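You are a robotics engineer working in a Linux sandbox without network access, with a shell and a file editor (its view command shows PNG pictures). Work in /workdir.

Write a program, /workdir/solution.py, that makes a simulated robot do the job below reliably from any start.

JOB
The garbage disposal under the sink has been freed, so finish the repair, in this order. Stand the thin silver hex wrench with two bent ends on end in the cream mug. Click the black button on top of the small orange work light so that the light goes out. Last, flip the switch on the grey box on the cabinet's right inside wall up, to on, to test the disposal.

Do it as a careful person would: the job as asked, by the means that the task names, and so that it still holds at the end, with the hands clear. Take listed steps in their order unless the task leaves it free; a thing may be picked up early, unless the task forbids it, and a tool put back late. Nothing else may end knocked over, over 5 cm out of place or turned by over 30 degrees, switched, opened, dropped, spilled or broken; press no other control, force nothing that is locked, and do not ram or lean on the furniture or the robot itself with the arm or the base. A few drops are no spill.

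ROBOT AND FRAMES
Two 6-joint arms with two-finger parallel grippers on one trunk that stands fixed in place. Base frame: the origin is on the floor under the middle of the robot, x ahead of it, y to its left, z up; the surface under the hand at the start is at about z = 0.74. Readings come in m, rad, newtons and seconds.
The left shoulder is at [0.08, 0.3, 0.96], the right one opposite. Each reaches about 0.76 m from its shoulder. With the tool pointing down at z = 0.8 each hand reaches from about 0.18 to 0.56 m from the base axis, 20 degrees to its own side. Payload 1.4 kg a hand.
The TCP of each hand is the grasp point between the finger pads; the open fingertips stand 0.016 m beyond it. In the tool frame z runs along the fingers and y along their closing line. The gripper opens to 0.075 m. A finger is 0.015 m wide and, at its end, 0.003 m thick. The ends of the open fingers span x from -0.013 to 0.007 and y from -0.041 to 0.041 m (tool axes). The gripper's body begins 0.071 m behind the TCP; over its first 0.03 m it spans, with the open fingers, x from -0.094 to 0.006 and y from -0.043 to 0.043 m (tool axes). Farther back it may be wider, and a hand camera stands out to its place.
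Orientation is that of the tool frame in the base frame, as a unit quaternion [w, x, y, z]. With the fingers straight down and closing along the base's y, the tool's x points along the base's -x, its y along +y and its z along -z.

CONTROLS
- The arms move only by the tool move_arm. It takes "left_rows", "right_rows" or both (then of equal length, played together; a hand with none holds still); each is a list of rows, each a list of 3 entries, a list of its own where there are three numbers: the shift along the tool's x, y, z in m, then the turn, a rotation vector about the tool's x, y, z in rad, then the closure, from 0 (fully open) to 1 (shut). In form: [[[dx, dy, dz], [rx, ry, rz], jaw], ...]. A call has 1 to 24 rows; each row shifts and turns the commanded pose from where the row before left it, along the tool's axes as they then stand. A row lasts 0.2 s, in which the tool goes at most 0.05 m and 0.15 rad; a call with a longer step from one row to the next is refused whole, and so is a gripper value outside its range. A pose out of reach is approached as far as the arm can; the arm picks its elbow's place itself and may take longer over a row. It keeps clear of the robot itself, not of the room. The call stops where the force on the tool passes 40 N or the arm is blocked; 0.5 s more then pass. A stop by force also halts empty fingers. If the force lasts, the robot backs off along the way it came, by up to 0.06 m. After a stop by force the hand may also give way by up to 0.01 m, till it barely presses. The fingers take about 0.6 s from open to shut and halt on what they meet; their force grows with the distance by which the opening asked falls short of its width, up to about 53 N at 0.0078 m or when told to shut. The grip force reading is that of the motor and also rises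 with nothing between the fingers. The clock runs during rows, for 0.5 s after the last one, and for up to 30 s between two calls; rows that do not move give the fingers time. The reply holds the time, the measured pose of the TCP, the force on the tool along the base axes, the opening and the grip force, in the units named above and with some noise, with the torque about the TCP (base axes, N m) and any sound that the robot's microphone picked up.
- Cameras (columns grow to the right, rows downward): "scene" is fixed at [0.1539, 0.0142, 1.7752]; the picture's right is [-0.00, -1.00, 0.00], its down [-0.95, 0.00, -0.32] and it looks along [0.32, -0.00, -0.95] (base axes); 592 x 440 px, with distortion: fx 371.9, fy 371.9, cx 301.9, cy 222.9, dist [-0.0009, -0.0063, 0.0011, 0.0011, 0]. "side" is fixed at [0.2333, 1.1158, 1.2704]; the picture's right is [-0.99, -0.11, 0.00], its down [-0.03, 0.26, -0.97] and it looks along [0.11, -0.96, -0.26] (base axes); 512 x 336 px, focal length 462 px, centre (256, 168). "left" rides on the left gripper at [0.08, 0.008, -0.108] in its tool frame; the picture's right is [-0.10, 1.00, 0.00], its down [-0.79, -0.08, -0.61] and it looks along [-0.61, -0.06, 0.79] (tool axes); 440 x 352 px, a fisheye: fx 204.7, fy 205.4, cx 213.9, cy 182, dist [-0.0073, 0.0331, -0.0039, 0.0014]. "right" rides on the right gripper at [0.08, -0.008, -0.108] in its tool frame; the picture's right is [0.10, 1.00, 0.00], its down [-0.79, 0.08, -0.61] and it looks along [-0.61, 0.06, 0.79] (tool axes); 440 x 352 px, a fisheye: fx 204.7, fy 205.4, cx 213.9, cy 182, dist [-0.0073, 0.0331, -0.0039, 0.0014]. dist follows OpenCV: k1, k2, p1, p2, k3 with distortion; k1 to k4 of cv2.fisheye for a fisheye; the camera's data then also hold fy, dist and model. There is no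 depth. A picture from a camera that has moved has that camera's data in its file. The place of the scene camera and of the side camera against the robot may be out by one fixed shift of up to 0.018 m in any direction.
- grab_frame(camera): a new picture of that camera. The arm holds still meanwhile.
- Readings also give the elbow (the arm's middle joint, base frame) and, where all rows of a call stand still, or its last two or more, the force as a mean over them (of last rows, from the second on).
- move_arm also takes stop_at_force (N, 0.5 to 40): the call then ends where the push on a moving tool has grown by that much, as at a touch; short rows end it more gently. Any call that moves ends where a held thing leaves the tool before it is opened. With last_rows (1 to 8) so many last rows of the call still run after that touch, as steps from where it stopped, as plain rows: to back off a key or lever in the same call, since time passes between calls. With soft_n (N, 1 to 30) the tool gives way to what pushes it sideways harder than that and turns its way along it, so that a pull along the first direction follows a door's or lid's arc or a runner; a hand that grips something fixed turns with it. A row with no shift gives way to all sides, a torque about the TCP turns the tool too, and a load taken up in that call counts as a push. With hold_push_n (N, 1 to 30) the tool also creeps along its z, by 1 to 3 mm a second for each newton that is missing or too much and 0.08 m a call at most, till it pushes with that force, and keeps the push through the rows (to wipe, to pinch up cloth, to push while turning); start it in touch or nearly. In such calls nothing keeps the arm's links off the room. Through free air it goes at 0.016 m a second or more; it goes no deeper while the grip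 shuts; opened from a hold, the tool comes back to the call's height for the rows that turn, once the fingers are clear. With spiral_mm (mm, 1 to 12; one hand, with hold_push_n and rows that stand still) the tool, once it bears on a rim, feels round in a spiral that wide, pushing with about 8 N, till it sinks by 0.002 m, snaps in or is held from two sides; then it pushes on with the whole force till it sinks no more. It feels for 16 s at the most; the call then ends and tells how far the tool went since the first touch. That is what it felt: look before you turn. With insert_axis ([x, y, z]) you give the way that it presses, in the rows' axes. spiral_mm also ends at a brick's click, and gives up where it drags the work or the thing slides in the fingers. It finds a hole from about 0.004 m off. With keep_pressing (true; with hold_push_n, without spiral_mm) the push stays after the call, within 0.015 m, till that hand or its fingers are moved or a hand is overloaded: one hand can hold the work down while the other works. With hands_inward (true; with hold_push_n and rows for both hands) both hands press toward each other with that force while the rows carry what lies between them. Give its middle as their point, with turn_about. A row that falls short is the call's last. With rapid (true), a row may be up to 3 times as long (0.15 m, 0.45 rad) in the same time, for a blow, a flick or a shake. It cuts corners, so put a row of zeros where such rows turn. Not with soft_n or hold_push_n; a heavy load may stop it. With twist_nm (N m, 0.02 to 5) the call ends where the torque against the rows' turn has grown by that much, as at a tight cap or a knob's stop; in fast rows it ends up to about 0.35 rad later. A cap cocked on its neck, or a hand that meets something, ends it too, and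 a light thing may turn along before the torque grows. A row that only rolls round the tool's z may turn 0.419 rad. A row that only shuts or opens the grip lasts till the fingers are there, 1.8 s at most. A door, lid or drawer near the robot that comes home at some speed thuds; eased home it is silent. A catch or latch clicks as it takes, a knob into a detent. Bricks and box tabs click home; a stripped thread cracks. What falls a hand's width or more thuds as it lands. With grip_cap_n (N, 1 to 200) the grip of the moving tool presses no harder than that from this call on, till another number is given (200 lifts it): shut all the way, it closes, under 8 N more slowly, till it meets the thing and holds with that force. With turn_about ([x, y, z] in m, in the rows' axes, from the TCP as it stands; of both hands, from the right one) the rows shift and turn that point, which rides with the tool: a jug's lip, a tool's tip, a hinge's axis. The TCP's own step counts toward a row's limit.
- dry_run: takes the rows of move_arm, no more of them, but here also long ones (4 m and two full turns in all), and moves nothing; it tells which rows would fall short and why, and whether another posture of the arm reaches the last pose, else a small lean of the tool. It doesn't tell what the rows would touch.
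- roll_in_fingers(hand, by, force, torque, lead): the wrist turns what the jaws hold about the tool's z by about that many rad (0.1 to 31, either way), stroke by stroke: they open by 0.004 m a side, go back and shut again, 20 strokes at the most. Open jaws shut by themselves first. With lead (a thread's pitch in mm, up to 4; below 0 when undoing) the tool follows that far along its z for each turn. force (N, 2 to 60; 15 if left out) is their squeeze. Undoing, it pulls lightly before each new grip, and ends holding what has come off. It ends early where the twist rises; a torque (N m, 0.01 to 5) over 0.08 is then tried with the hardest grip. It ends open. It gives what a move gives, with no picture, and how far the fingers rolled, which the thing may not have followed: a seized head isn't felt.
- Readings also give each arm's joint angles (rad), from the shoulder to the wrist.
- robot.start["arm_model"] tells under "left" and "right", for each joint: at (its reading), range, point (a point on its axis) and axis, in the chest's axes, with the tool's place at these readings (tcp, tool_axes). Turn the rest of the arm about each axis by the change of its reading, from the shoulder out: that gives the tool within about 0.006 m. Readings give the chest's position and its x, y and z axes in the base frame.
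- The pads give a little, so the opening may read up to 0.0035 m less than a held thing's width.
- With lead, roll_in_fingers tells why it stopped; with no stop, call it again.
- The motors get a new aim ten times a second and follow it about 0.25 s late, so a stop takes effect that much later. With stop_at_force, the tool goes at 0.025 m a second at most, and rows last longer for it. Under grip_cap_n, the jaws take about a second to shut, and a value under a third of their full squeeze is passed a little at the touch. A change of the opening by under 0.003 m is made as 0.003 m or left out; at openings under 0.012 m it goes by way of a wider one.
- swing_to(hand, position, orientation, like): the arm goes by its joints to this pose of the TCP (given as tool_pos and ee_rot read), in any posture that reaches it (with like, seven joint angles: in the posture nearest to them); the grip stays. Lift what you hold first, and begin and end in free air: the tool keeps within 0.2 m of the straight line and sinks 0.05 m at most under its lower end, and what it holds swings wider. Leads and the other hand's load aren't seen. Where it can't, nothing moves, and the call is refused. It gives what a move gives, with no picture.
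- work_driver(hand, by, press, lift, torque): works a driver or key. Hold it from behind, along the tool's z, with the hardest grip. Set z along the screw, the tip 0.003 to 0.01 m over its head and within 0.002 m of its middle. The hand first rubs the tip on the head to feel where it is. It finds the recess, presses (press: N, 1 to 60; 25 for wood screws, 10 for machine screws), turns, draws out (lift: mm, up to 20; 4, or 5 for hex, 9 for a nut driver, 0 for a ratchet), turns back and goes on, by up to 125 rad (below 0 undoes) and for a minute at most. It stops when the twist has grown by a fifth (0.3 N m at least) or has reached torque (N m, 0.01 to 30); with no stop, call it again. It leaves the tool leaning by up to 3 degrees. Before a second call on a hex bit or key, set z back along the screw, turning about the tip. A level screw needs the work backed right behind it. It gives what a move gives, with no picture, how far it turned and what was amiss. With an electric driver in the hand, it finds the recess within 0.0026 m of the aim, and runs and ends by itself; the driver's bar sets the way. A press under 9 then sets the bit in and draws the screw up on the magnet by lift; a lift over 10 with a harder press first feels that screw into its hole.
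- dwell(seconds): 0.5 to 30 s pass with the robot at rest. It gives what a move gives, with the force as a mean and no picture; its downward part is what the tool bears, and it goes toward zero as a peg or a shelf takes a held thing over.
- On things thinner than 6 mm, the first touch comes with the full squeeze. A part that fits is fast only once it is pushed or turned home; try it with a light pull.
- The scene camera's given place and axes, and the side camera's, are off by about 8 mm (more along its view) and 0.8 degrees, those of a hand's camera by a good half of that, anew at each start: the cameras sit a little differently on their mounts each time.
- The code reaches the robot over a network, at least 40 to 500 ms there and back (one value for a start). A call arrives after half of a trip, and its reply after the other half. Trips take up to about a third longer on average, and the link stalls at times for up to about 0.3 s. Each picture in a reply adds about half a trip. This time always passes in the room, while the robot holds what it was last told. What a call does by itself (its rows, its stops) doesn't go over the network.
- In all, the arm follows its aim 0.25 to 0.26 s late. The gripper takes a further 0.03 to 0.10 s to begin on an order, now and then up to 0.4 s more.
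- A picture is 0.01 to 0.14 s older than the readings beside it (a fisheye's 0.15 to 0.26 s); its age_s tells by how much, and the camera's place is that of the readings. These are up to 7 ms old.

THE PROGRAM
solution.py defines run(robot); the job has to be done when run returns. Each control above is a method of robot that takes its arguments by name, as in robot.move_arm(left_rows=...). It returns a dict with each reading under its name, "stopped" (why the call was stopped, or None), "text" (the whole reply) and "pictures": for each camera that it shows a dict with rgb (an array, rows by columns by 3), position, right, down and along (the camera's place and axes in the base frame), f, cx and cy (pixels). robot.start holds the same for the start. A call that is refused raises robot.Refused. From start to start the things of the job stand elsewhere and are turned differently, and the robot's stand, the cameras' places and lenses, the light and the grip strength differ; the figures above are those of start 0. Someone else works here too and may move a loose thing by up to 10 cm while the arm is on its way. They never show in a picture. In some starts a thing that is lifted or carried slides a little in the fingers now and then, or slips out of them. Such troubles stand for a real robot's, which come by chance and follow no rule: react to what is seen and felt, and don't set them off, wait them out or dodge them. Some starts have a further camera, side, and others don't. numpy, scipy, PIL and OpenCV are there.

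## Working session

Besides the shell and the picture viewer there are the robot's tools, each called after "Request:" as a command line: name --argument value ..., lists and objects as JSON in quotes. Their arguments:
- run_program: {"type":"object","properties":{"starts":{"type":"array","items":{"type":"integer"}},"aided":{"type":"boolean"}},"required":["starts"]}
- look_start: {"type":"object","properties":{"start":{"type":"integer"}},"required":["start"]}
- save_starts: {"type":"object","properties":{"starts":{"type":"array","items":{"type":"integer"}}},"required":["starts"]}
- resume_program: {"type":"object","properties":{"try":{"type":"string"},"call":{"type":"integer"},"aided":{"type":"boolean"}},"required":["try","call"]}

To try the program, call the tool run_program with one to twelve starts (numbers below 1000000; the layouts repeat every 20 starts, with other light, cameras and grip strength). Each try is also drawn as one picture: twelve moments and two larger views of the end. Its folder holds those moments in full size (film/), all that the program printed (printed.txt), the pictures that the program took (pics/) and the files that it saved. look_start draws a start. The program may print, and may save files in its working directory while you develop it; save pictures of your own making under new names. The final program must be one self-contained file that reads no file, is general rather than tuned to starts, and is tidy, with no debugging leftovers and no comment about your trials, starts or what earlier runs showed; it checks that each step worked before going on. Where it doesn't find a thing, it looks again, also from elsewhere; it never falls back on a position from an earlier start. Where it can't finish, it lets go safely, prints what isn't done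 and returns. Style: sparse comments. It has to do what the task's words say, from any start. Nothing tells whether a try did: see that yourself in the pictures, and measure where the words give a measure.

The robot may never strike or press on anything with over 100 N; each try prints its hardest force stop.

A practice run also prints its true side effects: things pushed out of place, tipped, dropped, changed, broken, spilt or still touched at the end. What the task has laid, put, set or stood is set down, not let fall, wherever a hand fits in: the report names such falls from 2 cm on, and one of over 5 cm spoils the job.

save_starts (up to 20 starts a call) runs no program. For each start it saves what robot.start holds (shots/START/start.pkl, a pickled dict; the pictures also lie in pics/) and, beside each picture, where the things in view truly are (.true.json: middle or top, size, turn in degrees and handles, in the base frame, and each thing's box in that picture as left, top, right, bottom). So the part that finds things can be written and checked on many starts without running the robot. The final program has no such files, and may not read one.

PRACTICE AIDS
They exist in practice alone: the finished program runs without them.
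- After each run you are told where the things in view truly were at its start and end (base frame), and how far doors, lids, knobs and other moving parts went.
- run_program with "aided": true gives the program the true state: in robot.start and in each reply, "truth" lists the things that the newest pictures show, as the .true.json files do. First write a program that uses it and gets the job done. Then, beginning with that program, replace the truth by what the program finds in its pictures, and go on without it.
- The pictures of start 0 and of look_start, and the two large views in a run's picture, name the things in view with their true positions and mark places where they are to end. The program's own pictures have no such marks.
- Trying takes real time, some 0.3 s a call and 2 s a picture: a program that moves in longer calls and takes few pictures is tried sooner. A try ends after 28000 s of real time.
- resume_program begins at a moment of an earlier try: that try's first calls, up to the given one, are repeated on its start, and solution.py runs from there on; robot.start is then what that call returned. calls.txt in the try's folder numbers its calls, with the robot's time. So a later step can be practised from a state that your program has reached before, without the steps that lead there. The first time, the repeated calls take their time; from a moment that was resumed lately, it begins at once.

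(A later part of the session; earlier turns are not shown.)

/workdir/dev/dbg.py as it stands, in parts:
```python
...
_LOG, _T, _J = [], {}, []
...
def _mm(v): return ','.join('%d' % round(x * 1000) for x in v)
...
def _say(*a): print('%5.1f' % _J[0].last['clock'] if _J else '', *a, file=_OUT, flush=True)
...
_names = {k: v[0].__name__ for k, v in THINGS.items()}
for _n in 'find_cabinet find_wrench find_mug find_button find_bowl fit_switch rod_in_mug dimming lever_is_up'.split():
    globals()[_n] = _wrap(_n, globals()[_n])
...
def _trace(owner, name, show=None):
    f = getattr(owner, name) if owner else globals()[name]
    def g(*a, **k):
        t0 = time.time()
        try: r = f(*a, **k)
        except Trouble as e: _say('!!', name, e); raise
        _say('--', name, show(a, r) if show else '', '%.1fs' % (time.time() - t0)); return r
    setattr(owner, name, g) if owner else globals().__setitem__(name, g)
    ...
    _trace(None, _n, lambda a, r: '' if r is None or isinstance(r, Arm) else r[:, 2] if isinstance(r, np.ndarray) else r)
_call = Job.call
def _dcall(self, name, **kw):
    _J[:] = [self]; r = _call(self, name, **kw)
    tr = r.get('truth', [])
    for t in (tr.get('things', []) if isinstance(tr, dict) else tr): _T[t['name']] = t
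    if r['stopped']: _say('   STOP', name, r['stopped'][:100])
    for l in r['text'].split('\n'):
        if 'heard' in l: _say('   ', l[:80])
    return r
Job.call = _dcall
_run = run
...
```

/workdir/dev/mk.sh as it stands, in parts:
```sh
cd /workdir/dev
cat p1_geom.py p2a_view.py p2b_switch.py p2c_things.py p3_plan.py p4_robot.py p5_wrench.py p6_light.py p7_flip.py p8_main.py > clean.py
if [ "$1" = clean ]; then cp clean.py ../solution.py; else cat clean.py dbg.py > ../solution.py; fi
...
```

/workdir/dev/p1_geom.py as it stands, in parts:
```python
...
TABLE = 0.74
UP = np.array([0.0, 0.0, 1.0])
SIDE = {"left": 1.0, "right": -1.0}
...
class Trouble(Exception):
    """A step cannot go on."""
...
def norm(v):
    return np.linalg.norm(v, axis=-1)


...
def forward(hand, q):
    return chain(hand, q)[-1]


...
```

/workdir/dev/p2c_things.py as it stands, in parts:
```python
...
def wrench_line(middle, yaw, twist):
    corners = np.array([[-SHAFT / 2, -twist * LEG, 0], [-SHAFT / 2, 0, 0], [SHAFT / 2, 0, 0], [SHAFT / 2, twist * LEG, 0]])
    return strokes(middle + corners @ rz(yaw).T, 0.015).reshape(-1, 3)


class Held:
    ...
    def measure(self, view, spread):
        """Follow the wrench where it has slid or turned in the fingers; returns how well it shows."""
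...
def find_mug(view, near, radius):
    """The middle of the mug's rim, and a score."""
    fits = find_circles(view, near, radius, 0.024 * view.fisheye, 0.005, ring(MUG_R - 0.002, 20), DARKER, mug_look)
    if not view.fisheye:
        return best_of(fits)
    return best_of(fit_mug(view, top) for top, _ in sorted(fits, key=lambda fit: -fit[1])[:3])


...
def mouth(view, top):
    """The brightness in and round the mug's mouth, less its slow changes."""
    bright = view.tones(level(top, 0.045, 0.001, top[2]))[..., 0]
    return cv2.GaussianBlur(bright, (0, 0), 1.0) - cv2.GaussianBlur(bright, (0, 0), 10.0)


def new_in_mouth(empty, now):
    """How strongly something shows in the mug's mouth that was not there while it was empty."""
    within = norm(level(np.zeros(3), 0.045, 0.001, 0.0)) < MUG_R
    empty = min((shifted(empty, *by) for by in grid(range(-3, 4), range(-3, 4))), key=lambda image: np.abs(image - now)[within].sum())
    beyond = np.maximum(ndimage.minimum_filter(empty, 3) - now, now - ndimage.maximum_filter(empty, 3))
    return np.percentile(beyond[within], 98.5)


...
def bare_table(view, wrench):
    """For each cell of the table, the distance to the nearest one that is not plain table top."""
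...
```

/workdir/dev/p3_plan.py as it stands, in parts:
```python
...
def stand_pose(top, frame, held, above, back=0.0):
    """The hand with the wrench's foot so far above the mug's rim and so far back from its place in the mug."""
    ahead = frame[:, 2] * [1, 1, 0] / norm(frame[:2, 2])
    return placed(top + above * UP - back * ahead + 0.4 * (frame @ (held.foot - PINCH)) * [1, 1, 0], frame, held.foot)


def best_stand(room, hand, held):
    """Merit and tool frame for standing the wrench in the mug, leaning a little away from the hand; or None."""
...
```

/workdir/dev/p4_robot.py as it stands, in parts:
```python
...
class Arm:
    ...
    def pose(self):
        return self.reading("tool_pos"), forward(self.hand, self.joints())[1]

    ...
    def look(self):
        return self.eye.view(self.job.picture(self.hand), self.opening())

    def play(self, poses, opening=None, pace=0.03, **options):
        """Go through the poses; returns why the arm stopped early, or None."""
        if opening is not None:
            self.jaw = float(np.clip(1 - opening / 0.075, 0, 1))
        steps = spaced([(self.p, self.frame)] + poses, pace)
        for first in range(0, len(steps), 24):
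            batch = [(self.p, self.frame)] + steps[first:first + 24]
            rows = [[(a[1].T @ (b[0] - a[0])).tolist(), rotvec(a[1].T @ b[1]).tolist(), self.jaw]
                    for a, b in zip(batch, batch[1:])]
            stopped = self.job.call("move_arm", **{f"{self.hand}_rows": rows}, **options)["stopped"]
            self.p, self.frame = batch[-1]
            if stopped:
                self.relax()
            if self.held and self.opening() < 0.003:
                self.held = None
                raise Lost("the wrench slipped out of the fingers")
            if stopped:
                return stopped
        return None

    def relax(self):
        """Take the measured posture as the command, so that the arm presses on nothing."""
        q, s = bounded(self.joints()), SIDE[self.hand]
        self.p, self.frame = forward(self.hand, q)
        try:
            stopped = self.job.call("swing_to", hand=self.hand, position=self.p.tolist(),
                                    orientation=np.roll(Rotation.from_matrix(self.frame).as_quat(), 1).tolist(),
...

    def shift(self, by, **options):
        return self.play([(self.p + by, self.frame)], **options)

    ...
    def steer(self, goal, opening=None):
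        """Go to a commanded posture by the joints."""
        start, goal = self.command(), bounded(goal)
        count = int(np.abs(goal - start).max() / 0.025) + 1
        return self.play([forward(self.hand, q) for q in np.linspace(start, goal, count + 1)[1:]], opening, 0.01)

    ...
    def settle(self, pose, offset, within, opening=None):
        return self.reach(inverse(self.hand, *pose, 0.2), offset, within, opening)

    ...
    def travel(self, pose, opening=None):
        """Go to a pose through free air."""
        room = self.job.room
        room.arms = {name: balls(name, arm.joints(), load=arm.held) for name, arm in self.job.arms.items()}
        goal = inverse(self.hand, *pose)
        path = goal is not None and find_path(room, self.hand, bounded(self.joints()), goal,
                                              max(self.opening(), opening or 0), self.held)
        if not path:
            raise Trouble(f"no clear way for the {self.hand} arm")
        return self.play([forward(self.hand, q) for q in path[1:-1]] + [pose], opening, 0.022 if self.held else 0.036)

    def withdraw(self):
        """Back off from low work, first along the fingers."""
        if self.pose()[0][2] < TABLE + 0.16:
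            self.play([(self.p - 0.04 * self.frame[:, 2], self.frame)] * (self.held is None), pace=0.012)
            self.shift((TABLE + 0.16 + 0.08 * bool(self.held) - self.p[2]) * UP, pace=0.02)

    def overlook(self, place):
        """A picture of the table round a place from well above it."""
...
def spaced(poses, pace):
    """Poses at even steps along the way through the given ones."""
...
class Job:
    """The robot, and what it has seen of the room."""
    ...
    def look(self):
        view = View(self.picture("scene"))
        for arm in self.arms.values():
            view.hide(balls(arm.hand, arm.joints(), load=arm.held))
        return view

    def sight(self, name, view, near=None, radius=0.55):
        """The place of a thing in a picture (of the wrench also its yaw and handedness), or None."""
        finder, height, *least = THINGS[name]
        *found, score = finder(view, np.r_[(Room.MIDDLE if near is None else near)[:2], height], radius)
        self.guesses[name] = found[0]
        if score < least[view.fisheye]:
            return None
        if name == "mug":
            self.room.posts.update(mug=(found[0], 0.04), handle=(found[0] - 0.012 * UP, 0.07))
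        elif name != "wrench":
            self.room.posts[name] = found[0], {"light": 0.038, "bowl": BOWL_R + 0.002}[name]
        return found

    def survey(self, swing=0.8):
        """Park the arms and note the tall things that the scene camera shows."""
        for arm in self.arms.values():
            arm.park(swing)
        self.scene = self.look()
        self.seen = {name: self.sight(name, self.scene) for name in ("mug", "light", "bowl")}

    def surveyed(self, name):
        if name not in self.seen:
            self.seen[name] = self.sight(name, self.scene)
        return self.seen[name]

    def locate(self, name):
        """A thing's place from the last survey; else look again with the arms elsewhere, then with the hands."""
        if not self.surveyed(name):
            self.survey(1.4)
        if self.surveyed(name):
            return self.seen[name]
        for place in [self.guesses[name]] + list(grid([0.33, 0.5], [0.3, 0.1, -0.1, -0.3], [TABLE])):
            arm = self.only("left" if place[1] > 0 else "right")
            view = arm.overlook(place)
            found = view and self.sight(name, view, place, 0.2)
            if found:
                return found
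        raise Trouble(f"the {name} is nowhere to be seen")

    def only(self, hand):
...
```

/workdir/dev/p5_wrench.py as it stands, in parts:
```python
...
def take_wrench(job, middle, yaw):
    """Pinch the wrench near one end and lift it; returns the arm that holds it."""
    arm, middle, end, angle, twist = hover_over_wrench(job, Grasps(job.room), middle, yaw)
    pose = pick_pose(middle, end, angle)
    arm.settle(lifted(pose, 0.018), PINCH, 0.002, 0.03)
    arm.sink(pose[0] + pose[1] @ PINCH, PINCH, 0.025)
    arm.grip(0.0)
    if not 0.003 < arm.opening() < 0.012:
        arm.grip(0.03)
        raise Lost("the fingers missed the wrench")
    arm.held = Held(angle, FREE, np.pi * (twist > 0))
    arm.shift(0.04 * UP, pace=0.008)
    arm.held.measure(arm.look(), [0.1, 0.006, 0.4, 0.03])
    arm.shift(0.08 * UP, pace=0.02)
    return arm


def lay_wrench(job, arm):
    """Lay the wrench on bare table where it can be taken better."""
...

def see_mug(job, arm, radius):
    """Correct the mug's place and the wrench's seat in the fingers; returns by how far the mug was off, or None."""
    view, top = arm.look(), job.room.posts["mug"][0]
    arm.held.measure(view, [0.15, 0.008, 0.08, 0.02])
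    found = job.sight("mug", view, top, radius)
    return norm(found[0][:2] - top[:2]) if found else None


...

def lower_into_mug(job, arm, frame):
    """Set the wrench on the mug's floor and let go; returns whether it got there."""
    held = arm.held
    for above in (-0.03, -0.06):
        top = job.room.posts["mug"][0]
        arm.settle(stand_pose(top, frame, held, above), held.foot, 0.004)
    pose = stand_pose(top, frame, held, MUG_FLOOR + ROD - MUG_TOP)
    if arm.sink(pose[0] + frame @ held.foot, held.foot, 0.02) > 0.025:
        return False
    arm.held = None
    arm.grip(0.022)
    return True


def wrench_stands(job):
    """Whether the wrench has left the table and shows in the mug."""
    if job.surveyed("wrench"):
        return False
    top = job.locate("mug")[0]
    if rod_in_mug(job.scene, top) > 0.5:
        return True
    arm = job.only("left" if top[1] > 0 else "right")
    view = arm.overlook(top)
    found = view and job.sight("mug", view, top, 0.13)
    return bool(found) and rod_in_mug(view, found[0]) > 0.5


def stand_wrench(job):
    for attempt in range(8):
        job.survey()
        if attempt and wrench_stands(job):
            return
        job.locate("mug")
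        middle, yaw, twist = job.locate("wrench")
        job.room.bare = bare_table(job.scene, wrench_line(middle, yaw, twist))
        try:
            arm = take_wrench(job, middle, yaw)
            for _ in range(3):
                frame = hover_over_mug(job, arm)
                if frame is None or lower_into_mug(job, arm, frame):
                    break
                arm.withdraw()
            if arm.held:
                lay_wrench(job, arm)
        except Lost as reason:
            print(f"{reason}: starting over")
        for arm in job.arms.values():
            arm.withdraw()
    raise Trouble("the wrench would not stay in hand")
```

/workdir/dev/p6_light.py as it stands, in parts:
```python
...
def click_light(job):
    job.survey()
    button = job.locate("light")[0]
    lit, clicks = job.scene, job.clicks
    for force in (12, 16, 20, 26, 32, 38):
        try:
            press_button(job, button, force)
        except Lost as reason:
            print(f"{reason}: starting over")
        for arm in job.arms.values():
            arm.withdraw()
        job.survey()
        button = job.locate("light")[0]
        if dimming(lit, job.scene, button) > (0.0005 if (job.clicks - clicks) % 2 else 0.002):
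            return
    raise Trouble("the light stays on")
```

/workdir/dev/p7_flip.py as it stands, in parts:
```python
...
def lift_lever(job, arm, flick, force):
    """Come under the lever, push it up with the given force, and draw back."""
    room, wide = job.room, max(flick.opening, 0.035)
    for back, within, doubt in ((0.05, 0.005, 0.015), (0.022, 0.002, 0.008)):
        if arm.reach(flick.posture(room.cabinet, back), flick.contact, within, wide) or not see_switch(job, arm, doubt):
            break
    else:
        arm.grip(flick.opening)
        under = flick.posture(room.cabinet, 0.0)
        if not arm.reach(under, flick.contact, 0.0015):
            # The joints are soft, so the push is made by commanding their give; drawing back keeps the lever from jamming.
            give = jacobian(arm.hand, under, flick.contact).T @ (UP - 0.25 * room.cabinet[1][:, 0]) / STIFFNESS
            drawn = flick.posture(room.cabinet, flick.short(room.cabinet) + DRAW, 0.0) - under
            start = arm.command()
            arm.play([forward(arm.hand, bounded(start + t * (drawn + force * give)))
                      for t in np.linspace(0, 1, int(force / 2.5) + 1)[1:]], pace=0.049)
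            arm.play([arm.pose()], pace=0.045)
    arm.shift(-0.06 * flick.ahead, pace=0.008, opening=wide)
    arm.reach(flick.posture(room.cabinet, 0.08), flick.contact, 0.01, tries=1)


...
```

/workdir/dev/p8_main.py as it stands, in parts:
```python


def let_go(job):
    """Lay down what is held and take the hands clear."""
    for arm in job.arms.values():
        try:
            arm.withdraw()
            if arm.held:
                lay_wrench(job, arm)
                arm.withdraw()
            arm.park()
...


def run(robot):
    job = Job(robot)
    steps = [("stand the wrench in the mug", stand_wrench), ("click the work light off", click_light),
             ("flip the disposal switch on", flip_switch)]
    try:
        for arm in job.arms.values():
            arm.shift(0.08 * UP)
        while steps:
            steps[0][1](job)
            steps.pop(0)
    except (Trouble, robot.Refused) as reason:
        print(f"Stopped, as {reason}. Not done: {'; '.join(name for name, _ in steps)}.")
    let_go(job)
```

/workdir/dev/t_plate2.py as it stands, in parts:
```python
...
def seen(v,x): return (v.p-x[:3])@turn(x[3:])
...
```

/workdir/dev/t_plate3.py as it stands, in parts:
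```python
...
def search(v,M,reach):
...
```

```bash
cd /workdir/dev; python - <<'E'
s=open('p4_robot.py').read()
s=s.replace('''    def play(self, poses, opening=None, pace=0.03, **options):''','''    def play(self, poses, opening=None, pace=0.049):''')
s=s.replace('''        steps = spaced([(self.p, self.frame)] + poses, pace)
''','''        steps = [step for leg in zip([(self.p, self.frame)] + poses, poses) for step in spaced(leg, pace)]
''')
s=s.replace(''': rows}, **options)["stopped"]''',''': rows})["stopped"]''')
s=s.replace('''    def shift(self, by, **options):
        return self.play([(self.p + by, self.frame)], **options)''','''    def shift(self, by, pace=0.02, opening=None):
        return self.play([(self.p + by, self.frame)], opening, pace)''')
s=s.replace("[1:]], opening, 0.01)","[1:]], opening)")
s=s.replace('''        return self.play([forward(self.hand, q) for q in path[1:-1]] + [pose], opening, 0.022 if self.held else 0.036)''','''        poses = [(self.p, self.frame)] + [forward(self.hand, q) for q in path[1:]]
        return self.play(spaced(poses, 0.022 if self.held else 0.036), opening)''')
s=s.replace('''            self.play([(self.p - 0.04 * self.frame[:, 2], self.frame)] * (self.held is None), pace=0.012)
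            self.shift((TABLE + 0.16 + 0.08 * bool(self.held) - self.p[2]) * UP, pace=0.02)''','''            if not self.held:
                self.shift(-0.04 * self.frame[:, 2], 0.012)
            self.shift(max(TABLE + 0.16 + 0.08 * bool(self.held) - self.p[2], 0) * UP)''')
s=s.replace('''    def sight(self, name, view, near=None, radius=0.55):''','''    def sight(self, name, view, near=None, radius=0.55):''')
open('p4_robot.py','w').write(s)
s=open('p7_flip.py').read()
s=s.replace("[1:]], pace=0.049)","[1:]])").replace("arm.play([arm.pose()], pace=0.045)","arm.play([arm.pose()])")
open('p7_flip.py','w').write(s)

s=open('p5_wrench.py').read()
s=s.replace("arm.shift(0.04 * UP, pace=0.008)","arm.shift(0.04 * UP, 0.008)").replace("arm.shift(0.08 * UP, pace=0.02)","arm.shift(0.08 * UP)")
a=s.index('def see_mug');b=s.index('def lower_into_mug')
s=s[:a]+'''def see_wrench_in_hand(arm):
    view = arm.look()
    arm.held.measure(view, [0.15, 0.008, 0.08, 0.02])
    return view


def hover_over_mug(job, arm):
    """Bring the wrench's foot just over the mug, following the mug where it has been moved; returns the tool's frame."""
    room, held = job.room, arm.held
    for _ in range(6):
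        top, angle, plan = room.posts["mug"][0], held.angle, best_stand(room, arm.hand, held)
        if not plan:
            break
        frame = plan[0]
        arm.travel(stand_pose(top, frame, held, 0.04, 0.05))
        found = job.sight("mug", see_wrench_in_hand(arm), top, 0.13)
        if not found:
            view = arm.overlook(top)
            if not (view and job.sight("mug", view, top, 0.2) or job.sight("mug", job.look())):
                break
        elif norm(found[0][:2] - top[:2]) < 0.045 and abs(held.angle - angle) < 0.12:
            arm.settle(stand_pose(found[0], frame, held, 0.035, 0.045), held.foot, 0.006)
            top, found = found[0], job.sight("mug", see_wrench_in_hand(arm), found[0], 0.06)
            if found and norm(found[0] - top) < 0.02:
                arm.settle(stand_pose(found[0], frame, held, 0.02), held.foot, 0.003)
                top, score = find_mug(see_wrench_in_hand(arm), found[0], 0.04)
                if score > 0.3 and norm(top[:2] - found[0][:2]) < 0.02 and abs(held.angle - angle) < 0.2:
                    return frame
    return None


'''+s[b:]
a=s.index('def wrench_stands');
s=s[:a]+'''def move_wrench(job, middle, yaw):
    """Take the wrench to the mug, or else lay it better; returns whether it was let go in the mug."""
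    arm = take_wrench(job, middle, yaw)
    for _ in range(3):
        frame = hover_over_mug(job, arm)
        if frame is None:
            break
        if lower_into_mug(job, arm, frame):
            return True
        arm.withdraw()
    lay_wrench(job, arm)
    return False


def stand_wrench(job):
    wrench = job.locate("wrench")
    for _ in range(8):
        top = job.locate("mug")[0]
        empty, released = mouth(job.scene, top), False
        job.room.bare = bare_table(job.scene, wrench_line(*wrench))
        try:
            released = move_wrench(job, *wrench[:2])
        except Lost as reason:
            print(f"Starting over, as {reason}.")
        job.survey()
        if not job.surveyed("wrench") and job.seen["mug"] and new_in_mouth(empty, mouth(job.scene, job.seen["mug"][0])) > 0.1:
            return
        wrench = job.search("wrench")
        if not wrench and released:
            return
        if not wrench:
            raise Trouble("the wrench is nowhere to be seen")
    raise Trouble("the wrench would not stay in hand")
'''
open('p5_wrench.py','w').write(s)

s=open('p4_robot.py').read()
s=s.replace('''    def locate(self, name):
        """A thing's''','''    def search(self, name):
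        """A thing's''').replace('''        raise Trouble(f"the {name} is nowhere to be seen")
''','''        return None

    def locate(self, name):
        found = self.search(name)
        if not found:
            raise Trouble(f"the {name} is nowhere to be seen")
        return found
''')
s=s.replace('''        room = self.job.room
        for yaw in SIDE''','''        room = self.job.room
        self.withdraw()
        for yaw in SIDE''')
open('p4_robot.py','w').write(s)

s=open('p6_light.py').read()
s=s.replace('''    job.survey()
    button = job.locate("light")[0]
    lit,''','''    button = job.locate("light")[0]
    lit,''').replace('''        for arm in job.arms.values():
            arm.withdraw()
''','').replace('print(f"{reason}: starting over")','print(f"Starting over, as {reason}.")').replace("> (0.0005 if (job.clicks - clicks) % 2 else 0.002)","> (0.001 if (job.clicks - clicks) % 2 else 0.005)")
open('p6_light.py','w').write(s)
s=open('p8_main.py').read()
s=s.replace('''            arm.withdraw()
            if arm.held:
                lay_wrench(job, arm)
                arm.withdraw()
''','''            if arm.held:
                arm.withdraw()
                lay_wrench(job, arm)
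''').replace('''            arm.shift(0.08 * UP)
''','''            arm.shift(0.08 * UP)
        job.survey()
''')
open('p8_main.py','w').write(s)
s=open('dbg.py').read()
s=s.replace("fit_switch rod_in_mug dimming","fit_switch dimming").replace("_call = Job.call","_trace(None, 'new_in_mouth', lambda a, r: '%.3f' % r)\n_call = Job.call")
s=s.replace("""    for t in (tr.get('things', []) if isinstance(tr, dict) else tr): _T[t['name']] = t
""","""    for t in (tr.get('things', []) if isinstance(tr, dict) else tr):
        o = _T.get(t['name'])
        if o and t['name'] in ('offset hex wrench', 'mug', 'work light', 'scrap bowl') and norm(np.subtract(o['centre'], t['centre'])) > 0.012 and not (t['name'][0] == 'o' and t['centre'][2] > 0.75):
            _say('   MOVED', t['name'], _mm(np.subtract(t['centre'], o['centre'])), 'yaw', o.get('yaw'), t.get('yaw'))
        _T[t['name']] = t
""")
open('dbg.py','w').write(s)
E
cat > rep.sh <<'E'
# rep.sh runprefix : compact report
for d in $(ls -d /workdir/runs/$1_start* | sort -V); do echo "== $(basename $d)"; grep -E "STOP|MOVED|!!|heard|dimming|lever_is|new_in|choose|resting|Trace|Error|^ *[0-9.]+ end|sink" $d/dbg.txt | sed -E 's/ [0-9.]+s$//; s/^ *[0-9.]+ +(-- )?//; s/STOP move_arm stopped in row [0-9]+ \((left|right) hand\)://; s/; the commanded.*//; s/ F \[.*//' | cut -c1-70 | tr '\n' '|'; echo; done
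E
bash mk.sh
```

```text
1586 clean.py
```

Request:
run_program --starts '[1,2,4,6,7,10,16,17]' --aided true

```text
start 1: the program ran to its end; ended at 255 s after 137 calls; force stops 0; side effects: none; picture: runs/014_start1/film.png
truly, at the start (base frame, m): offset hex wrench middle [0.497, -0.179, 0.743], turned -143.0 degrees; mug middle [0.594, -0.28, 0.787], turned -69.0 degrees; work light button middle [0.387, 0.086, 0.825], slid to -0.0 (shut 0.0, open 0.003); disposal switch middle [0.818, 0.197, 1.034], turned to -25.0 degrees (shut -25.0, open 25.0); adjustable spanner middle [0.24, 0.354, 0.748], turned -45.0 degrees; flat screwdriver middle [0.568, 0.21, 0.755], turned -51.0 degrees; work light middle [0.387, 0.086, 0.781], turned -45.0 degrees; water pump pliers middle [0.519, 0.117, 0.748], turned -37.0 degrees; sponge middle [0.138, 0.499, 0.756]; carrot end middle [0.679, -0.035, 0.755], turned 35.0 degrees; scrap bowl middle [0.695, -0.03, 0.774], turned -45.0 degrees; carrot end middle [0.707, -0.042, 0.755], turned -45.0 degrees; radish end middle [0.774, -0.135, 0.751], turned 10.0 degrees; carrot end middle [0.699, -0.014, 0.755], turned -5.0 degrees; radish end middle [0.798, -0.175, 0.75], turned 40.0 degrees
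truly, at the end (base frame, m): offset hex wrench middle [0.608, -0.258, 0.802], turned -27.0 degrees; mug middle [0.594, -0.28, 0.787], turned -69.0 degrees; work light button middle [0.387, 0.086, 0.825], slid to -0.0 (shut 0.0, open 0.003); disposal switch middle [0.818, 0.197, 1.046], turned to 25.0 degrees (shut -25.0, open 25.0); sponge middle [0.138, 0.499, 0.756]; adjustable spanner middle [0.24, 0.354, 0.748], turned -45.0 degrees; white bottle cap middle [0.387, 0.818, 1.009], turned -173.0 degrees; dish cloth middle [0.046, 0.68, 0.741], its own corners [[-0.135, 0.682, 0.741], [0.037, 0.505, 0.741], [0.218, 0.676, 0.741], [0.047, 0.854, 0.742]], 100% lying open; green cleaner bottle middle [0.387, 0.818, 0.878], turned -173.0 degrees
truly, parts that move: work light button slides from 0 (shut) to 3 (open) mm: -0 at the start, -0 to 1.3 on the way, -0 at the end; disposal switch turns from -25 (shut) to 25 (open) degrees: -25 at the start, -25 to 25 on the way, 25 at the end; right cabinet door turns from 0 (shut) to 178 (open) degrees: 177 at the start, 177 to 177 on the way, 177 at the end; tank temperature dial turns from -70 (shut) to 70 (open) degrees: 0 at the start, 0 to 0 on the way, 0 at the end

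start 2: the program ran to its end; ended at 196 s after 97 calls; force stops 0; side effects: none; picture: runs/014_start2/film.png
truly, at the start (base frame, m): offset hex wrench middle [0.38, -0.022, 0.743], turned -166.0 degrees; mug middle [0.364, -0.269, 0.787], turned 165.0 degrees; work light button middle [0.418, 0.2, 0.825], slid to -0.0 (shut 0.0, open 0.003); disposal switch middle [0.767, -0.089, 1.034], turned to -25.0 degrees (shut -25.0, open 25.0); work light middle [0.418, 0.2, 0.781], turned -90.0 degrees; radish end middle [0.523, -0.275, 0.75], turned -5.0 degrees; adjustable spanner middle [0.47, 0.43, 0.748], turned -90.0 degrees; radish end middle [0.535, -0.32, 0.751], turned 25.0 degrees; radish end middle [0.535, -0.23, 0.751], turned -35.0 degrees; water pump pliers middle [0.533, 0.129, 0.748], turned -82.0 degrees; carrot end middle [0.553, -0.117, 0.755], turned -90.0 degrees; tongs middle [0.635, -0.326, 0.755], turned -90.0 degrees; scrap bowl middle [0.553, -0.1, 0.774], turned -90.0 degrees; carrot end middle [0.538, -0.091, 0.755], turned -10.0 degrees; flat screwdriver middle [0.633, 0.16, 0.755], turned -96.0 degrees; carrot end middle [0.568, -0.092, 0.755], turned -50.0 degrees
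truly, at the end (base frame, m): offset hex wrench middle [0.402, -0.281, 0.802], turned -60.0 degrees; mug middle [0.366, -0.268, 0.787], turned 173.0 degrees; work light button middle [0.418, 0.2, 0.825], slid to -0.0 (shut 0.0, open 0.003); disposal switch middle [0.767, -0.089, 1.046], turned to 25.0 degrees (shut -25.0, open 25.0); adjustable spanner middle [0.47, 0.43, 0.748], turned -90.0 degrees; sponge middle [0.5, 0.605, 0.756]; scrubbing brush middle [0.522, -0.59, 0.782], turned -5.0 degrees; work light middle [0.418, 0.2, 0.781], turned -90.0 degrees
truly, parts that move: work light button slides from 0 (shut) to 3 (open) mm: -0 at the start, -0 to 1.7 on the way, -0 at the end; disposal switch turns from -25 (shut) to 25 (open) degrees: -25 at the start, -25 to 25 on the way, 25 at the end; right cabinet door turns from 0 (shut) to 178 (open) degrees: 177 at the start, 177 to 177 on the way, 177 at the end; tank temperature dial turns from -70 (shut) to 70 (open) degrees: 0 at the start, 0 to 0 on the way, 0 at the end

start 4: the program ran to its end; ended at 274 s after 146 calls; force stops 0; side effects: none; picture: runs/014_start4/film.png
truly, at the start (base frame, m): offset hex wrench middle [0.284, -0.027, 0.743], turned -95.0 degrees; mug middle [0.58, -0.163, 0.787], turned -60.0 degrees; work light button middle [0.247, 0.177, 0.825], slid to -0.0 (shut 0.0, open 0.003); disposal switch middle [0.747, 0.268, 1.034], turned to -25.0 degrees (shut -25.0, open 25.0); flat screwdriver middle [0.428, 0.301, 0.755], turned -51.0 degrees; water pump pliers middle [0.379, 0.208, 0.748], turned -37.0 degrees; work light middle [0.247, 0.177, 0.781], turned -45.0 degrees; adjustable spanner middle [0.17, 0.424, 0.748], turned -45.0 degrees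; carrot end middle [0.559, 0.077, 0.755], turned -5.0 degrees; scrap bowl middle [0.555, 0.06, 0.774], turned -45.0 degrees; carrot end middle [0.539, 0.056, 0.755], turned 35.0 degrees; carrot end middle [0.567, 0.048, 0.755], turned -45.0 degrees; radish end middle [0.658, -0.085, 0.75], turned 40.0 degrees; radish end middle [0.634, -0.045, 0.751], turned 10.0 degrees; radish end middle [0.698, -0.108, 0.751], turned 70.0 degrees; sponge middle [0.067, 0.569, 0.756]
truly, at the end (base frame, m): offset hex wrench middle [0.574, -0.127, 0.803], turned -157.0 degrees; mug middle [0.571, -0.158, 0.787], turned -48.0 degrees; work light button middle [0.247, 0.177, 0.825], slid to -0.0 (shut 0.0, open 0.003); disposal switch middle [0.747, 0.268, 1.046], turned to 25.0 degrees (shut -25.0, open 25.0); adjustable spanner middle [0.17, 0.424, 0.748], turned -45.0 degrees; sponge middle [0.067, 0.569, 0.756]; flat screwdriver middle [0.428, 0.301, 0.755], turned -51.0 degrees; work light middle [0.247, 0.177, 0.781], turned -45.0 degrees; water pump pliers middle [0.379, 0.208, 0.748], turned -37.0 degrees; white bottle cap middle [0.316, 0.889, 1.009], turned -173.0 degrees
truly, parts that move: work light button slides from 0 (shut) to 3 (open) mm: -0 at the start, -0 to 2.4 on the way, -0 at the end; disposal switch turns from -25 (shut) to 25 (open) degrees: -25 at the start, -25 to 25 on the way, 25 at the end; right cabinet door turns from 0 (shut) to 178 (open) degrees: 177 at the start, 177 to 177 on the way, 177 at the end; tank temperature dial turns from -70 (shut) to 70 (open) degrees: 0 at the start, 0 to 0 on the way, 0 at the end

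start 6: the program ran to its end; ended at 246 s after 126 calls; force stops 0; side effects: none; picture: runs/014_start6/film.png
truly, at the start (base frame, m): offset hex wrench middle [0.281, -0.033, 0.743], turned 77.0 degrees; mug middle [0.254, -0.189, 0.787], turned -166.0 degrees; work light button middle [0.301, 0.2, 0.825], slid to -0.0 (shut 0.0, open 0.003); disposal switch middle [0.717, -0.089, 1.034], turned to -25.0 degrees (shut -25.0, open 25.0); radish end middle [0.418, -0.32, 0.751], turned 25.0 degrees; radish end middle [0.406, -0.275, 0.75], turned -5.0 degrees; radish end middle [0.418, -0.23, 0.751], turned -35.0 degrees; work light middle [0.301, 0.2, 0.781], turned -90.0 degrees; adjustable spanner middle [0.42, 0.43, 0.748], turned -90.0 degrees; tongs middle [0.519, -0.326, 0.755], turned -90.0 degrees; water pump pliers middle [0.416, 0.129, 0.748], turned -82.0 degrees; flat screwdriver middle [0.516, 0.16, 0.755], turned -96.0 degrees; carrot end middle [0.436, -0.117, 0.755], turned -90.0 degrees; scrap bowl middle [0.436, -0.1, 0.774], turned -90.0 degrees; carrot end middle [0.421, -0.091, 0.755], turned -10.0 degrees; carrot end middle [0.451, -0.092, 0.755], turned -50.0 degrees
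truly, at the end (base frame, m): offset hex wrench middle [0.271, -0.164, 0.802], turned 84.0 degrees; mug middle [0.254, -0.189, 0.787], turned -166.0 degrees; work light button middle [0.301, 0.2, 0.825], slid to -0.0 (shut 0.0, open 0.003); disposal switch middle [0.717, -0.089, 1.046], turned to 24.8 degrees (shut -25.0, open 25.0); adjustable spanner middle [0.42, 0.43, 0.748], turned -90.0 degrees; scrubbing brush middle [0.472, -0.59, 0.782], turned -5.0 degrees; sponge middle [0.45, 0.605, 0.756]; radish end middle [0.418, -0.32, 0.751], turned 25.0 degrees; work light middle [0.301, 0.2, 0.781], turned -90.0 degrees; right cabinet door middle [0.607, -0.378, 1.047], turned to 177.0 degrees (shut 0.0, open 178.0); radish end middle [0.406, -0.275, 0.75], turned -5.0 degrees; radish end middle [0.418, -0.23, 0.751], turned -35.0 degrees; tongs middle [0.519, -0.326, 0.755], turned -90.0 degrees
truly, parts that move: work light button slides from 0 (shut) to 3 (open) mm: -0 at the start, -0 to 2.2 on the way, -0 at the end; disposal switch turns from -25 (shut) to 25 (open) degrees: -25 at the start, -25 to 25 on the way, 24.8 at the end; right cabinet door turns from 0 (shut) to 178 (open) degrees: 177 at the start, 177 to 177 on the way, 177 at the end; tank temperature dial turns from -70 (shut) to 70 (open) degrees: 0 at the start, 0 to 0 on the way, 0 at the end

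start 7: the program ran to its end; ended at 161 s after 85 calls; force stops 0; side effects: none; picture: runs/014_start7/film.png
truly, at the start (base frame, m): offset hex wrench middle [0.362, 0.195, 0.743], turned 152.0 degrees; mug middle [0.356, -0.116, 0.787], turned 65.0 degrees; work light button middle [0.385, 0.31, 0.825], slid to -0.0 (shut 0.0, open 0.003); disposal switch middle [0.767, -0.039, 1.034], turned to -25.0 degrees (shut -25.0, open 25.0); work light middle [0.385, 0.31, 0.781], turned -90.0 degrees; water pump pliers middle [0.5, 0.239, 0.748], turned -82.0 degrees; radish end middle [0.502, -0.21, 0.751], turned 25.0 degrees; radish end middle [0.49, -0.165, 0.75], turned -5.0 degrees; adjustable spanner middle [0.47, 0.48, 0.748], turned -90.0 degrees; flat screwdriver middle [0.6, 0.27, 0.755], turned -96.0 degrees; radish end middle [0.502, -0.12, 0.751], turned -35.0 degrees; tongs middle [0.603, -0.216, 0.755], turned -90.0 degrees; scrubbing brush middle [0.522, -0.54, 0.782], turned -5.0 degrees; right cabinet door middle [0.657, -0.328, 1.047], turned to 177.0 degrees (shut 0.0, open 178.0); carrot end middle [0.505, 0.019, 0.755], turned -10.0 degrees; scrap bowl middle [0.52, 0.01, 0.774], turned -90.0 degrees
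truly, at the end (base frame, m): offset hex wrench middle [0.359, -0.132, 0.797], turned 124.0 degrees; mug middle [0.356, -0.116, 0.787], turned 65.0 degrees; work light button middle [0.385, 0.31, 0.825], slid to -0.0 (shut 0.0, open 0.003); disposal switch middle [0.767, -0.039, 1.046], turned to 25.0 degrees (shut -25.0, open 25.0); work light middle [0.385, 0.31, 0.781], turned -90.0 degrees; adjustable spanner middle [0.47, 0.48, 0.748], turned -90.0 degrees; scrubbing brush middle [0.522, -0.54, 0.782], turned -5.0 degrees; sponge middle [0.5, 0.655, 0.756]; water pump pliers middle [0.5, 0.239, 0.748], turned -82.0 degrees
truly, parts that move: work light button slides from 0 (shut) to 3 (open) mm: -0 at the start, -0 to 2 on the way, -0 at the end; disposal switch turns from -25 (shut) to 25 (open) degrees: -25 at the start, -25 to 25 on the way, 25 at the end; right cabinet door turns from 0 (shut) to 178 (open) degrees: 177 at the start, 177 to 177 on the way, 177 at the end; tank temperature dial turns from -70 (shut) to 70 (open) degrees: 0 at the start, 0 to 0 on the way, 0 at the end

start 10: the program ran to its end; ended at 231 s after 53 calls; force stops 0; side effects: none; picture: runs/014_start10/film.png
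truly, at the start (base frame, m): offset hex wrench middle [0.563, -0.024, 0.743], turned 47.0 degrees; mug middle [0.343, -0.088, 0.787], turned -5.0 degrees; work light button middle [0.673, 0.058, 0.825], slid to -0.0 (shut 0.0, open 0.003); disposal switch middle [0.762, -0.393, 1.034], turned to -25.0 degrees (shut -25.0, open 25.0); radish end middle [0.412, -0.352, 0.75], turned -50.0 degrees; radish end middle [0.452, -0.329, 0.751], turned -80.0 degrees; radish end middle [0.388, -0.392, 0.751], turned -20.0 degrees; carrot end middle [0.544, -0.262, 0.755], turned -135.0 degrees; scrap bowl middle [0.556, -0.25, 0.774], turned -135.0 degrees; carrot end middle [0.552, -0.233, 0.755], turned -55.0 degrees; tongs middle [0.455, -0.468, 0.755], turned -135.0 degrees; carrot end middle [0.573, -0.254, 0.755], turned -95.0 degrees; right cabinet door middle [0.48, -0.52, 1.047], turned to 177.0 degrees (shut 0.0, open 178.0); scrubbing brush middle [0.235, -0.574, 0.782], turned -50.0 degrees; work light middle [0.673, 0.058, 0.781], turned -135.0 degrees; water pump pliers middle [0.704, -0.073, 0.748], turned -127.0 degrees
truly, at the end (base frame, m): offset hex wrench middle [0.563, -0.024, 0.743], turned 47.0 degrees; mug middle [0.343, -0.088, 0.787], turned -5.0 degrees; work light button middle [0.673, 0.058, 0.825], slid to -0.0 (shut 0.0, open 0.003); disposal switch middle [0.762, -0.393, 1.034], turned to -25.0 degrees (shut -25.0, open 25.0); right cabinet door middle [0.48, -0.52, 1.047], turned to 177.0 degrees (shut 0.0, open 178.0); scrubbing brush middle [0.235, -0.574, 0.782], turned -50.0 degrees; radish end middle [0.388, -0.392, 0.751], turned -20.0 degrees; radish end middle [0.412, -0.352, 0.75], turned -50.0 degrees; tongs middle [0.455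, -0.468, 0.755], turned -135.0 degrees; radish end middle [0.452, -0.329, 0.751], turned -80.0 degrees
truly, parts that move: work light button slides from 0 (shut) to 3 (open) mm: -0 at the start, -0 to -0 on the way, -0 at the end; disposal switch turns from -25 (shut) to 25 (open) degrees: -25 at the start, -25 to -25 on the way, -25 at the end; right cabinet door turns from 0 (shut) to 178 (open) degrees: 177 at the start, 177 to 177 on the way, 177 at the end
Starting over, as the wrench is not where it was.
Starting over, as the wrench is not where it was.
Starting over, as the wrench is not where it was.
Starting over, as the wrench is not where it was.
Starting over, as the wrench is not where it was.
Starting over, as the wrench is not where it was.
Starting over, as the wrench is not where it was.
Starting over, as the wrench is not where it was.
Stopped, as the wrench would not stay in hand. Not done: stand the wrench in the mug; click the work light off; flip the disposal switch on.

start 16: the program ran to its end; ended at 179 s after 94 calls; force stops 0; side effects: none; picture: runs/014_start16/film.png
truly, at the start (base frame, m): offset hex wrench middle [0.51, 0.006, 0.743], turned 150.0 degrees; mug middle [0.29, -0.175, 0.787], turned -67.0 degrees; work light button middle [0.611, 0.096, 0.825], slid to -0.0 (shut 0.0, open 0.003); disposal switch middle [0.762, -0.464, 1.034], turned to -25.0 degrees (shut -25.0, open 25.0); radish end middle [0.39, -0.291, 0.751], turned -80.0 degrees; radish end middle [0.349, -0.314, 0.75], turned -50.0 degrees; radish end middle [0.326, -0.354, 0.751], turned -20.0 degrees; carrot end middle [0.482, -0.223, 0.755], turned -135.0 degrees; scrap bowl middle [0.494, -0.211, 0.774], turned -135.0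 degrees; tongs middle [0.393, -0.43, 0.755], turned -135.0 degrees; carrot end middle [0.49, -0.195, 0.755], turned -55.0 degrees; carrot end middle [0.511, -0.216, 0.755], turned -95.0 degrees; work light middle [0.611, 0.096, 0.781], turned -135.0 degrees; right cabinet door middle [0.48, -0.59, 1.047], turned to 177.0 degrees (shut 0.0, open 178.0); water pump pliers middle [0.642, -0.035, 0.748], turned -127.0 degrees; scrubbing brush middle [0.235, -0.644, 0.782], turned -50.0 degrees
truly, at the end (base frame, m): offset hex wrench middle [0.276, -0.151, 0.797], turned 75.0 degrees; mug middle [0.29, -0.175, 0.787], turned -67.0 degrees; work light button middle [0.611, 0.096, 0.825], slid to -0.0 (shut 0.0, open 0.003); disposal switch middle [0.762, -0.464, 1.046], turned to 25.0 degrees (shut -25.0, open 25.0); right cabinet door middle [0.48, -0.59, 1.047], turned to 177.0 degrees (shut 0.0, open 178.0); scrubbing brush middle [0.235, -0.644, 0.782], turned -50.0 degrees; radish end middle [0.326, -0.354, 0.751], turned -20.0 degrees; tongs middle [0.393, -0.43, 0.755], turned -135.0 degrees; radish end middle [0.349, -0.314, 0.75], turned -50.0 degrees; radish end middle [0.39, -0.291, 0.751], turned -80.0 degrees
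truly, parts that move: work light button slides from 0 (shut) to 3 (open) mm: -0 at the start, -0 to 2.1 on the way, -0 at the end; disposal switch turns from -25 (shut) to 25 (open) degrees: -25 at the start, -25 to 25 on the way, 25 at the end; right cabinet door turns from 0 (shut) to 178 (open) degrees: 177 at the start, 177 to 177 on the way, 177 at the end; tank temperature dial turns from -70 (shut) to 70 (open) degrees: 0 at the start, 0 to 0 on the way, 0 at the end

start 17: the program ran to its end; ended at 217 s after 122 calls; force stops 3, the hardest at 44 N; side effects: none; picture: runs/014_start17/film.png
truly, at the start (base frame, m): offset hex wrench middle [0.316, 0.095, 0.743], turned 26.0 degrees; mug middle [0.276, -0.15, 0.787], turned 132.0 degrees; work light button middle [0.385, 0.242, 0.825], slid to -0.0 (shut 0.0, open 0.003); disposal switch middle [0.767, 0.011, 1.034], turned to -25.0 degrees (shut -25.0, open 25.0); work light middle [0.385, 0.242, 0.781], turned -90.0 degrees; radish end middle [0.502, -0.278, 0.751], turned 25.0 degrees; radish end middle [0.49, -0.233, 0.75], turned -5.0 degrees; water pump pliers middle [0.5, 0.171, 0.748], turned -82.0 degrees; radish end middle [0.502, -0.188, 0.751], turned -35.0 degrees; scrubbing brush middle [0.522, -0.49, 0.782], turned -5.0 degrees; tongs middle [0.603, -0.284, 0.755], turned -90.0 degrees; flat screwdriver middle [0.6, 0.202, 0.755], turned -96.0 degrees; adjustable spanner middle [0.47, 0.53, 0.748], turned -90.0 degrees; carrot end middle [0.52, -0.075, 0.755], turned -90.0 degrees; scrap bowl middle [0.52, -0.058, 0.774], turned -90.0 degrees; carrot end middle [0.505, -0.049, 0.755], turned -10.0 degrees
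truly, at the end (base frame, m): offset hex wrench middle [0.307, -0.173, 0.801], turned 115.0 degrees; mug middle [0.278, -0.15, 0.787], turned 136.0 degrees; work light button middle [0.385, 0.242, 0.825], slid to -0.0 (shut 0.0, open 0.003); disposal switch middle [0.767, 0.011, 1.046], turned to 25.0 degrees (shut -25.0, open 25.0); work light middle [0.385, 0.242, 0.781], turned -90.0 degrees; adjustable spanner middle [0.47, 0.53, 0.748], turned -90.0 degrees; scrubbing brush middle [0.522, -0.49, 0.782], turned -5.0 degrees
truly, parts that move: work light button slides from 0 (shut) to 3 (open) mm: -0 at the start, -0 to 1.9 on the way, -0 at the end; disposal switch turns from -25 (shut) to 25 (open) degrees: -25 at the start, -25 to 25 on the way, 25 at the end; right cabinet door turns from 0 (shut) to 178 (open) degrees: 177 at the start, 177 to 177 on the way, 177 at the end; tank temperature dial turns from -70 (shut) to 70 (open) degrees: 0 at the start, 0 to 0 on the way, 0 at the end
```

```bash
cd /workdir/dev; bash rep.sh 014; grep -v -E "find_bowl|travel" ../runs/014_start10/dbg.txt | head -14
```

```text
== 014_start1
choose right end 219 angle -12 merit 2.84|sink left 0,0,-2|resting_place 435,-125,743 135|sink left 0,0,2|choose right end 312 angle 14 merit 5.66|sink left 1,0,7|MOVED offset hex wrench 11,8,0 yaw 131.0 128.0|sink left 5,1,-4|new_in_mouth 0.249|heard: click|sink left 0,0,3|#30 dimming 0.0135|heard: click|#36 lever_is_up hand 0.5960|end|
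== 014_start2
choose left end 15 angle 14 merit 5.46|sink left -1,1,0|sink left 2,-5,0|new_in_mouth 0.684|heard: click|sink left 0,-1,-3|#23 dimming 0.0136| the arm was blocked (hand on something outside)|heard: click|#29 lever_is_up hand 0.6442|end|
== 014_start4
choose right end 267 angle 3 merit 5.21|sink left 0,1,-3|resting_place 435,-125,743 285|sink left 2,1,8|choose right end 285 angle 14 merit 5.66|sink left 1,1,2|sink left 5,2,22|new_in_mouth 0.385|heard: click|sink left 0,0,-3|#36 dimming 0.0133|heard: click|#42 lever_is_up hand 0.6215|end|
== 014_start6
choose right end 258 angle 18 merit 4.40|choose right end 258 angle 14 merit 4.06|sink left 1,1,6|resting_place 260,-50,743 255|sink left 0,-1,4|choose right end 255 angle 18 merit 4.51|sink left -2,-2,7|sink left 3,5,-2|new_in_mouth 0.248|heard: click|sink left 0,0,0|#32 dimming 0.0131| the arm was blocked (hand on something outside)|heard: click|#38 lever_is_up hand 0.5727|end|
== 014_start7
choose left end 153 angle 6 merit 5.40|sink left 0,0,1|sink left 3,-4,0|new_in_mouth 0.328|heard: click|sink left -1,0,-3|#23 dimming 0.0142| the arm was blocked (hand on something outside)|heard: click|#29 lever_is_up hand 0.6411|end|
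== 014_start10
choose right end 228 angle -36 merit 3.02|!! take_wrench the wrench is not where it was|choose right end 228 angle -36 merit 3.02|!! take_wrench the wrench is not where it was|choose right end 228 angle -36 merit 3.03|!! take_wrench the wrench is not where it was|choose right end 228 angle -36 merit 3.03|!! take_wrench the wrench is not where it was|choose right end 228 angle -36 merit 3.03|!! take_wrench the wrench is not where it was|choose right end 228 angle -36 merit 3.03|!! take_wrench the wrench is not where it was|choose right end 228 angle -36 merit 3.03|!! take_wrench the wrench is not where it was|choose right end 228 angle -36 merit 3.03|!! take_wrench the wrench is not where it was|!! stand_wrench the wrench would not stay in hand|end|
== 014_start16
choose right end 330 angle 18 merit 4.48|sink left 0,-1,1|sink left 6,4,5|new_in_mouth 0.348|sink left 3,-1,5|heard: click|#23 dimming 0.0111| the arm was blocked (hand on something outside)|heard: click|#29 lever_is_up hand 0.6853|end|
== 014_start17
choose left end 30 angle 6 merit 5.35|sink left 0,0,0|sink left 3,-4,-1|new_in_mouth 0.597|heard: click|sink left 1,0,-2|#23 dimming 0.0136| the force on the tool passed its limit at 44 N (the readings are from|#29 lever_is_up hand 0.0237| the force on the tool passed its limit at 40 N (the readings are from|#33 lever_is_up hand 0.0099| the force on the tool passed its limit at 40 N (the readings are from|heard: click|#37 lever_is_up hand 0.6390|end|
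 #0 find_cabinet [('769,-381,1040', np.float64(0.55)), ('724,-427,1040', np.float64(0.31))]
 13.9 #1 find_mug 0.87 at 320,-69,835 off  err -4,18,0  3.0s
 13.9 #2 find_button 0.69 at 668,78,827 off  err -5,20,0  4.2s
 13.9 #4 find_wrench 0.67 at 559,-7,743 off  err -4,17,0 yaw 48 tw 1 21.5s
 13.9 -- choose right end 228 angle -36 merit 3.02 0.0s
 31.6 #5 find_wrench hand 0.42 at 555,-32,752 off -4,-26,9 err -8,-8,9 yaw 51 tw 1 2.8s
 31.6 !! take_wrench the wrench is not where it was
 41.4 #6 find_mug 0.87 at 320,-69,835 off  err -4,18,0  2.1s
 41.4 #7 find_button 0.70 at 668,78,827 off  err -5,20,0  1.8s
 41.4 #9 find_wrench 0.67 at 559,-7,743 off  err -4,17,0 yaw 48 tw 1 9.8s
 41.4 -- choose right end 228 angle -36 merit 3.02 0.0s
 59.9 #10 find_wrench hand 0.41 at 551,-34,756 off -8,-27,13 err -12,-10,13 yaw 48 tw 1 2.7s
 59.9 !! take_wrench the wrench is not where it was
 69.5 #11 find_mug 0.87 at 319,-68,835 off  err -5,18,0  1.6s
```

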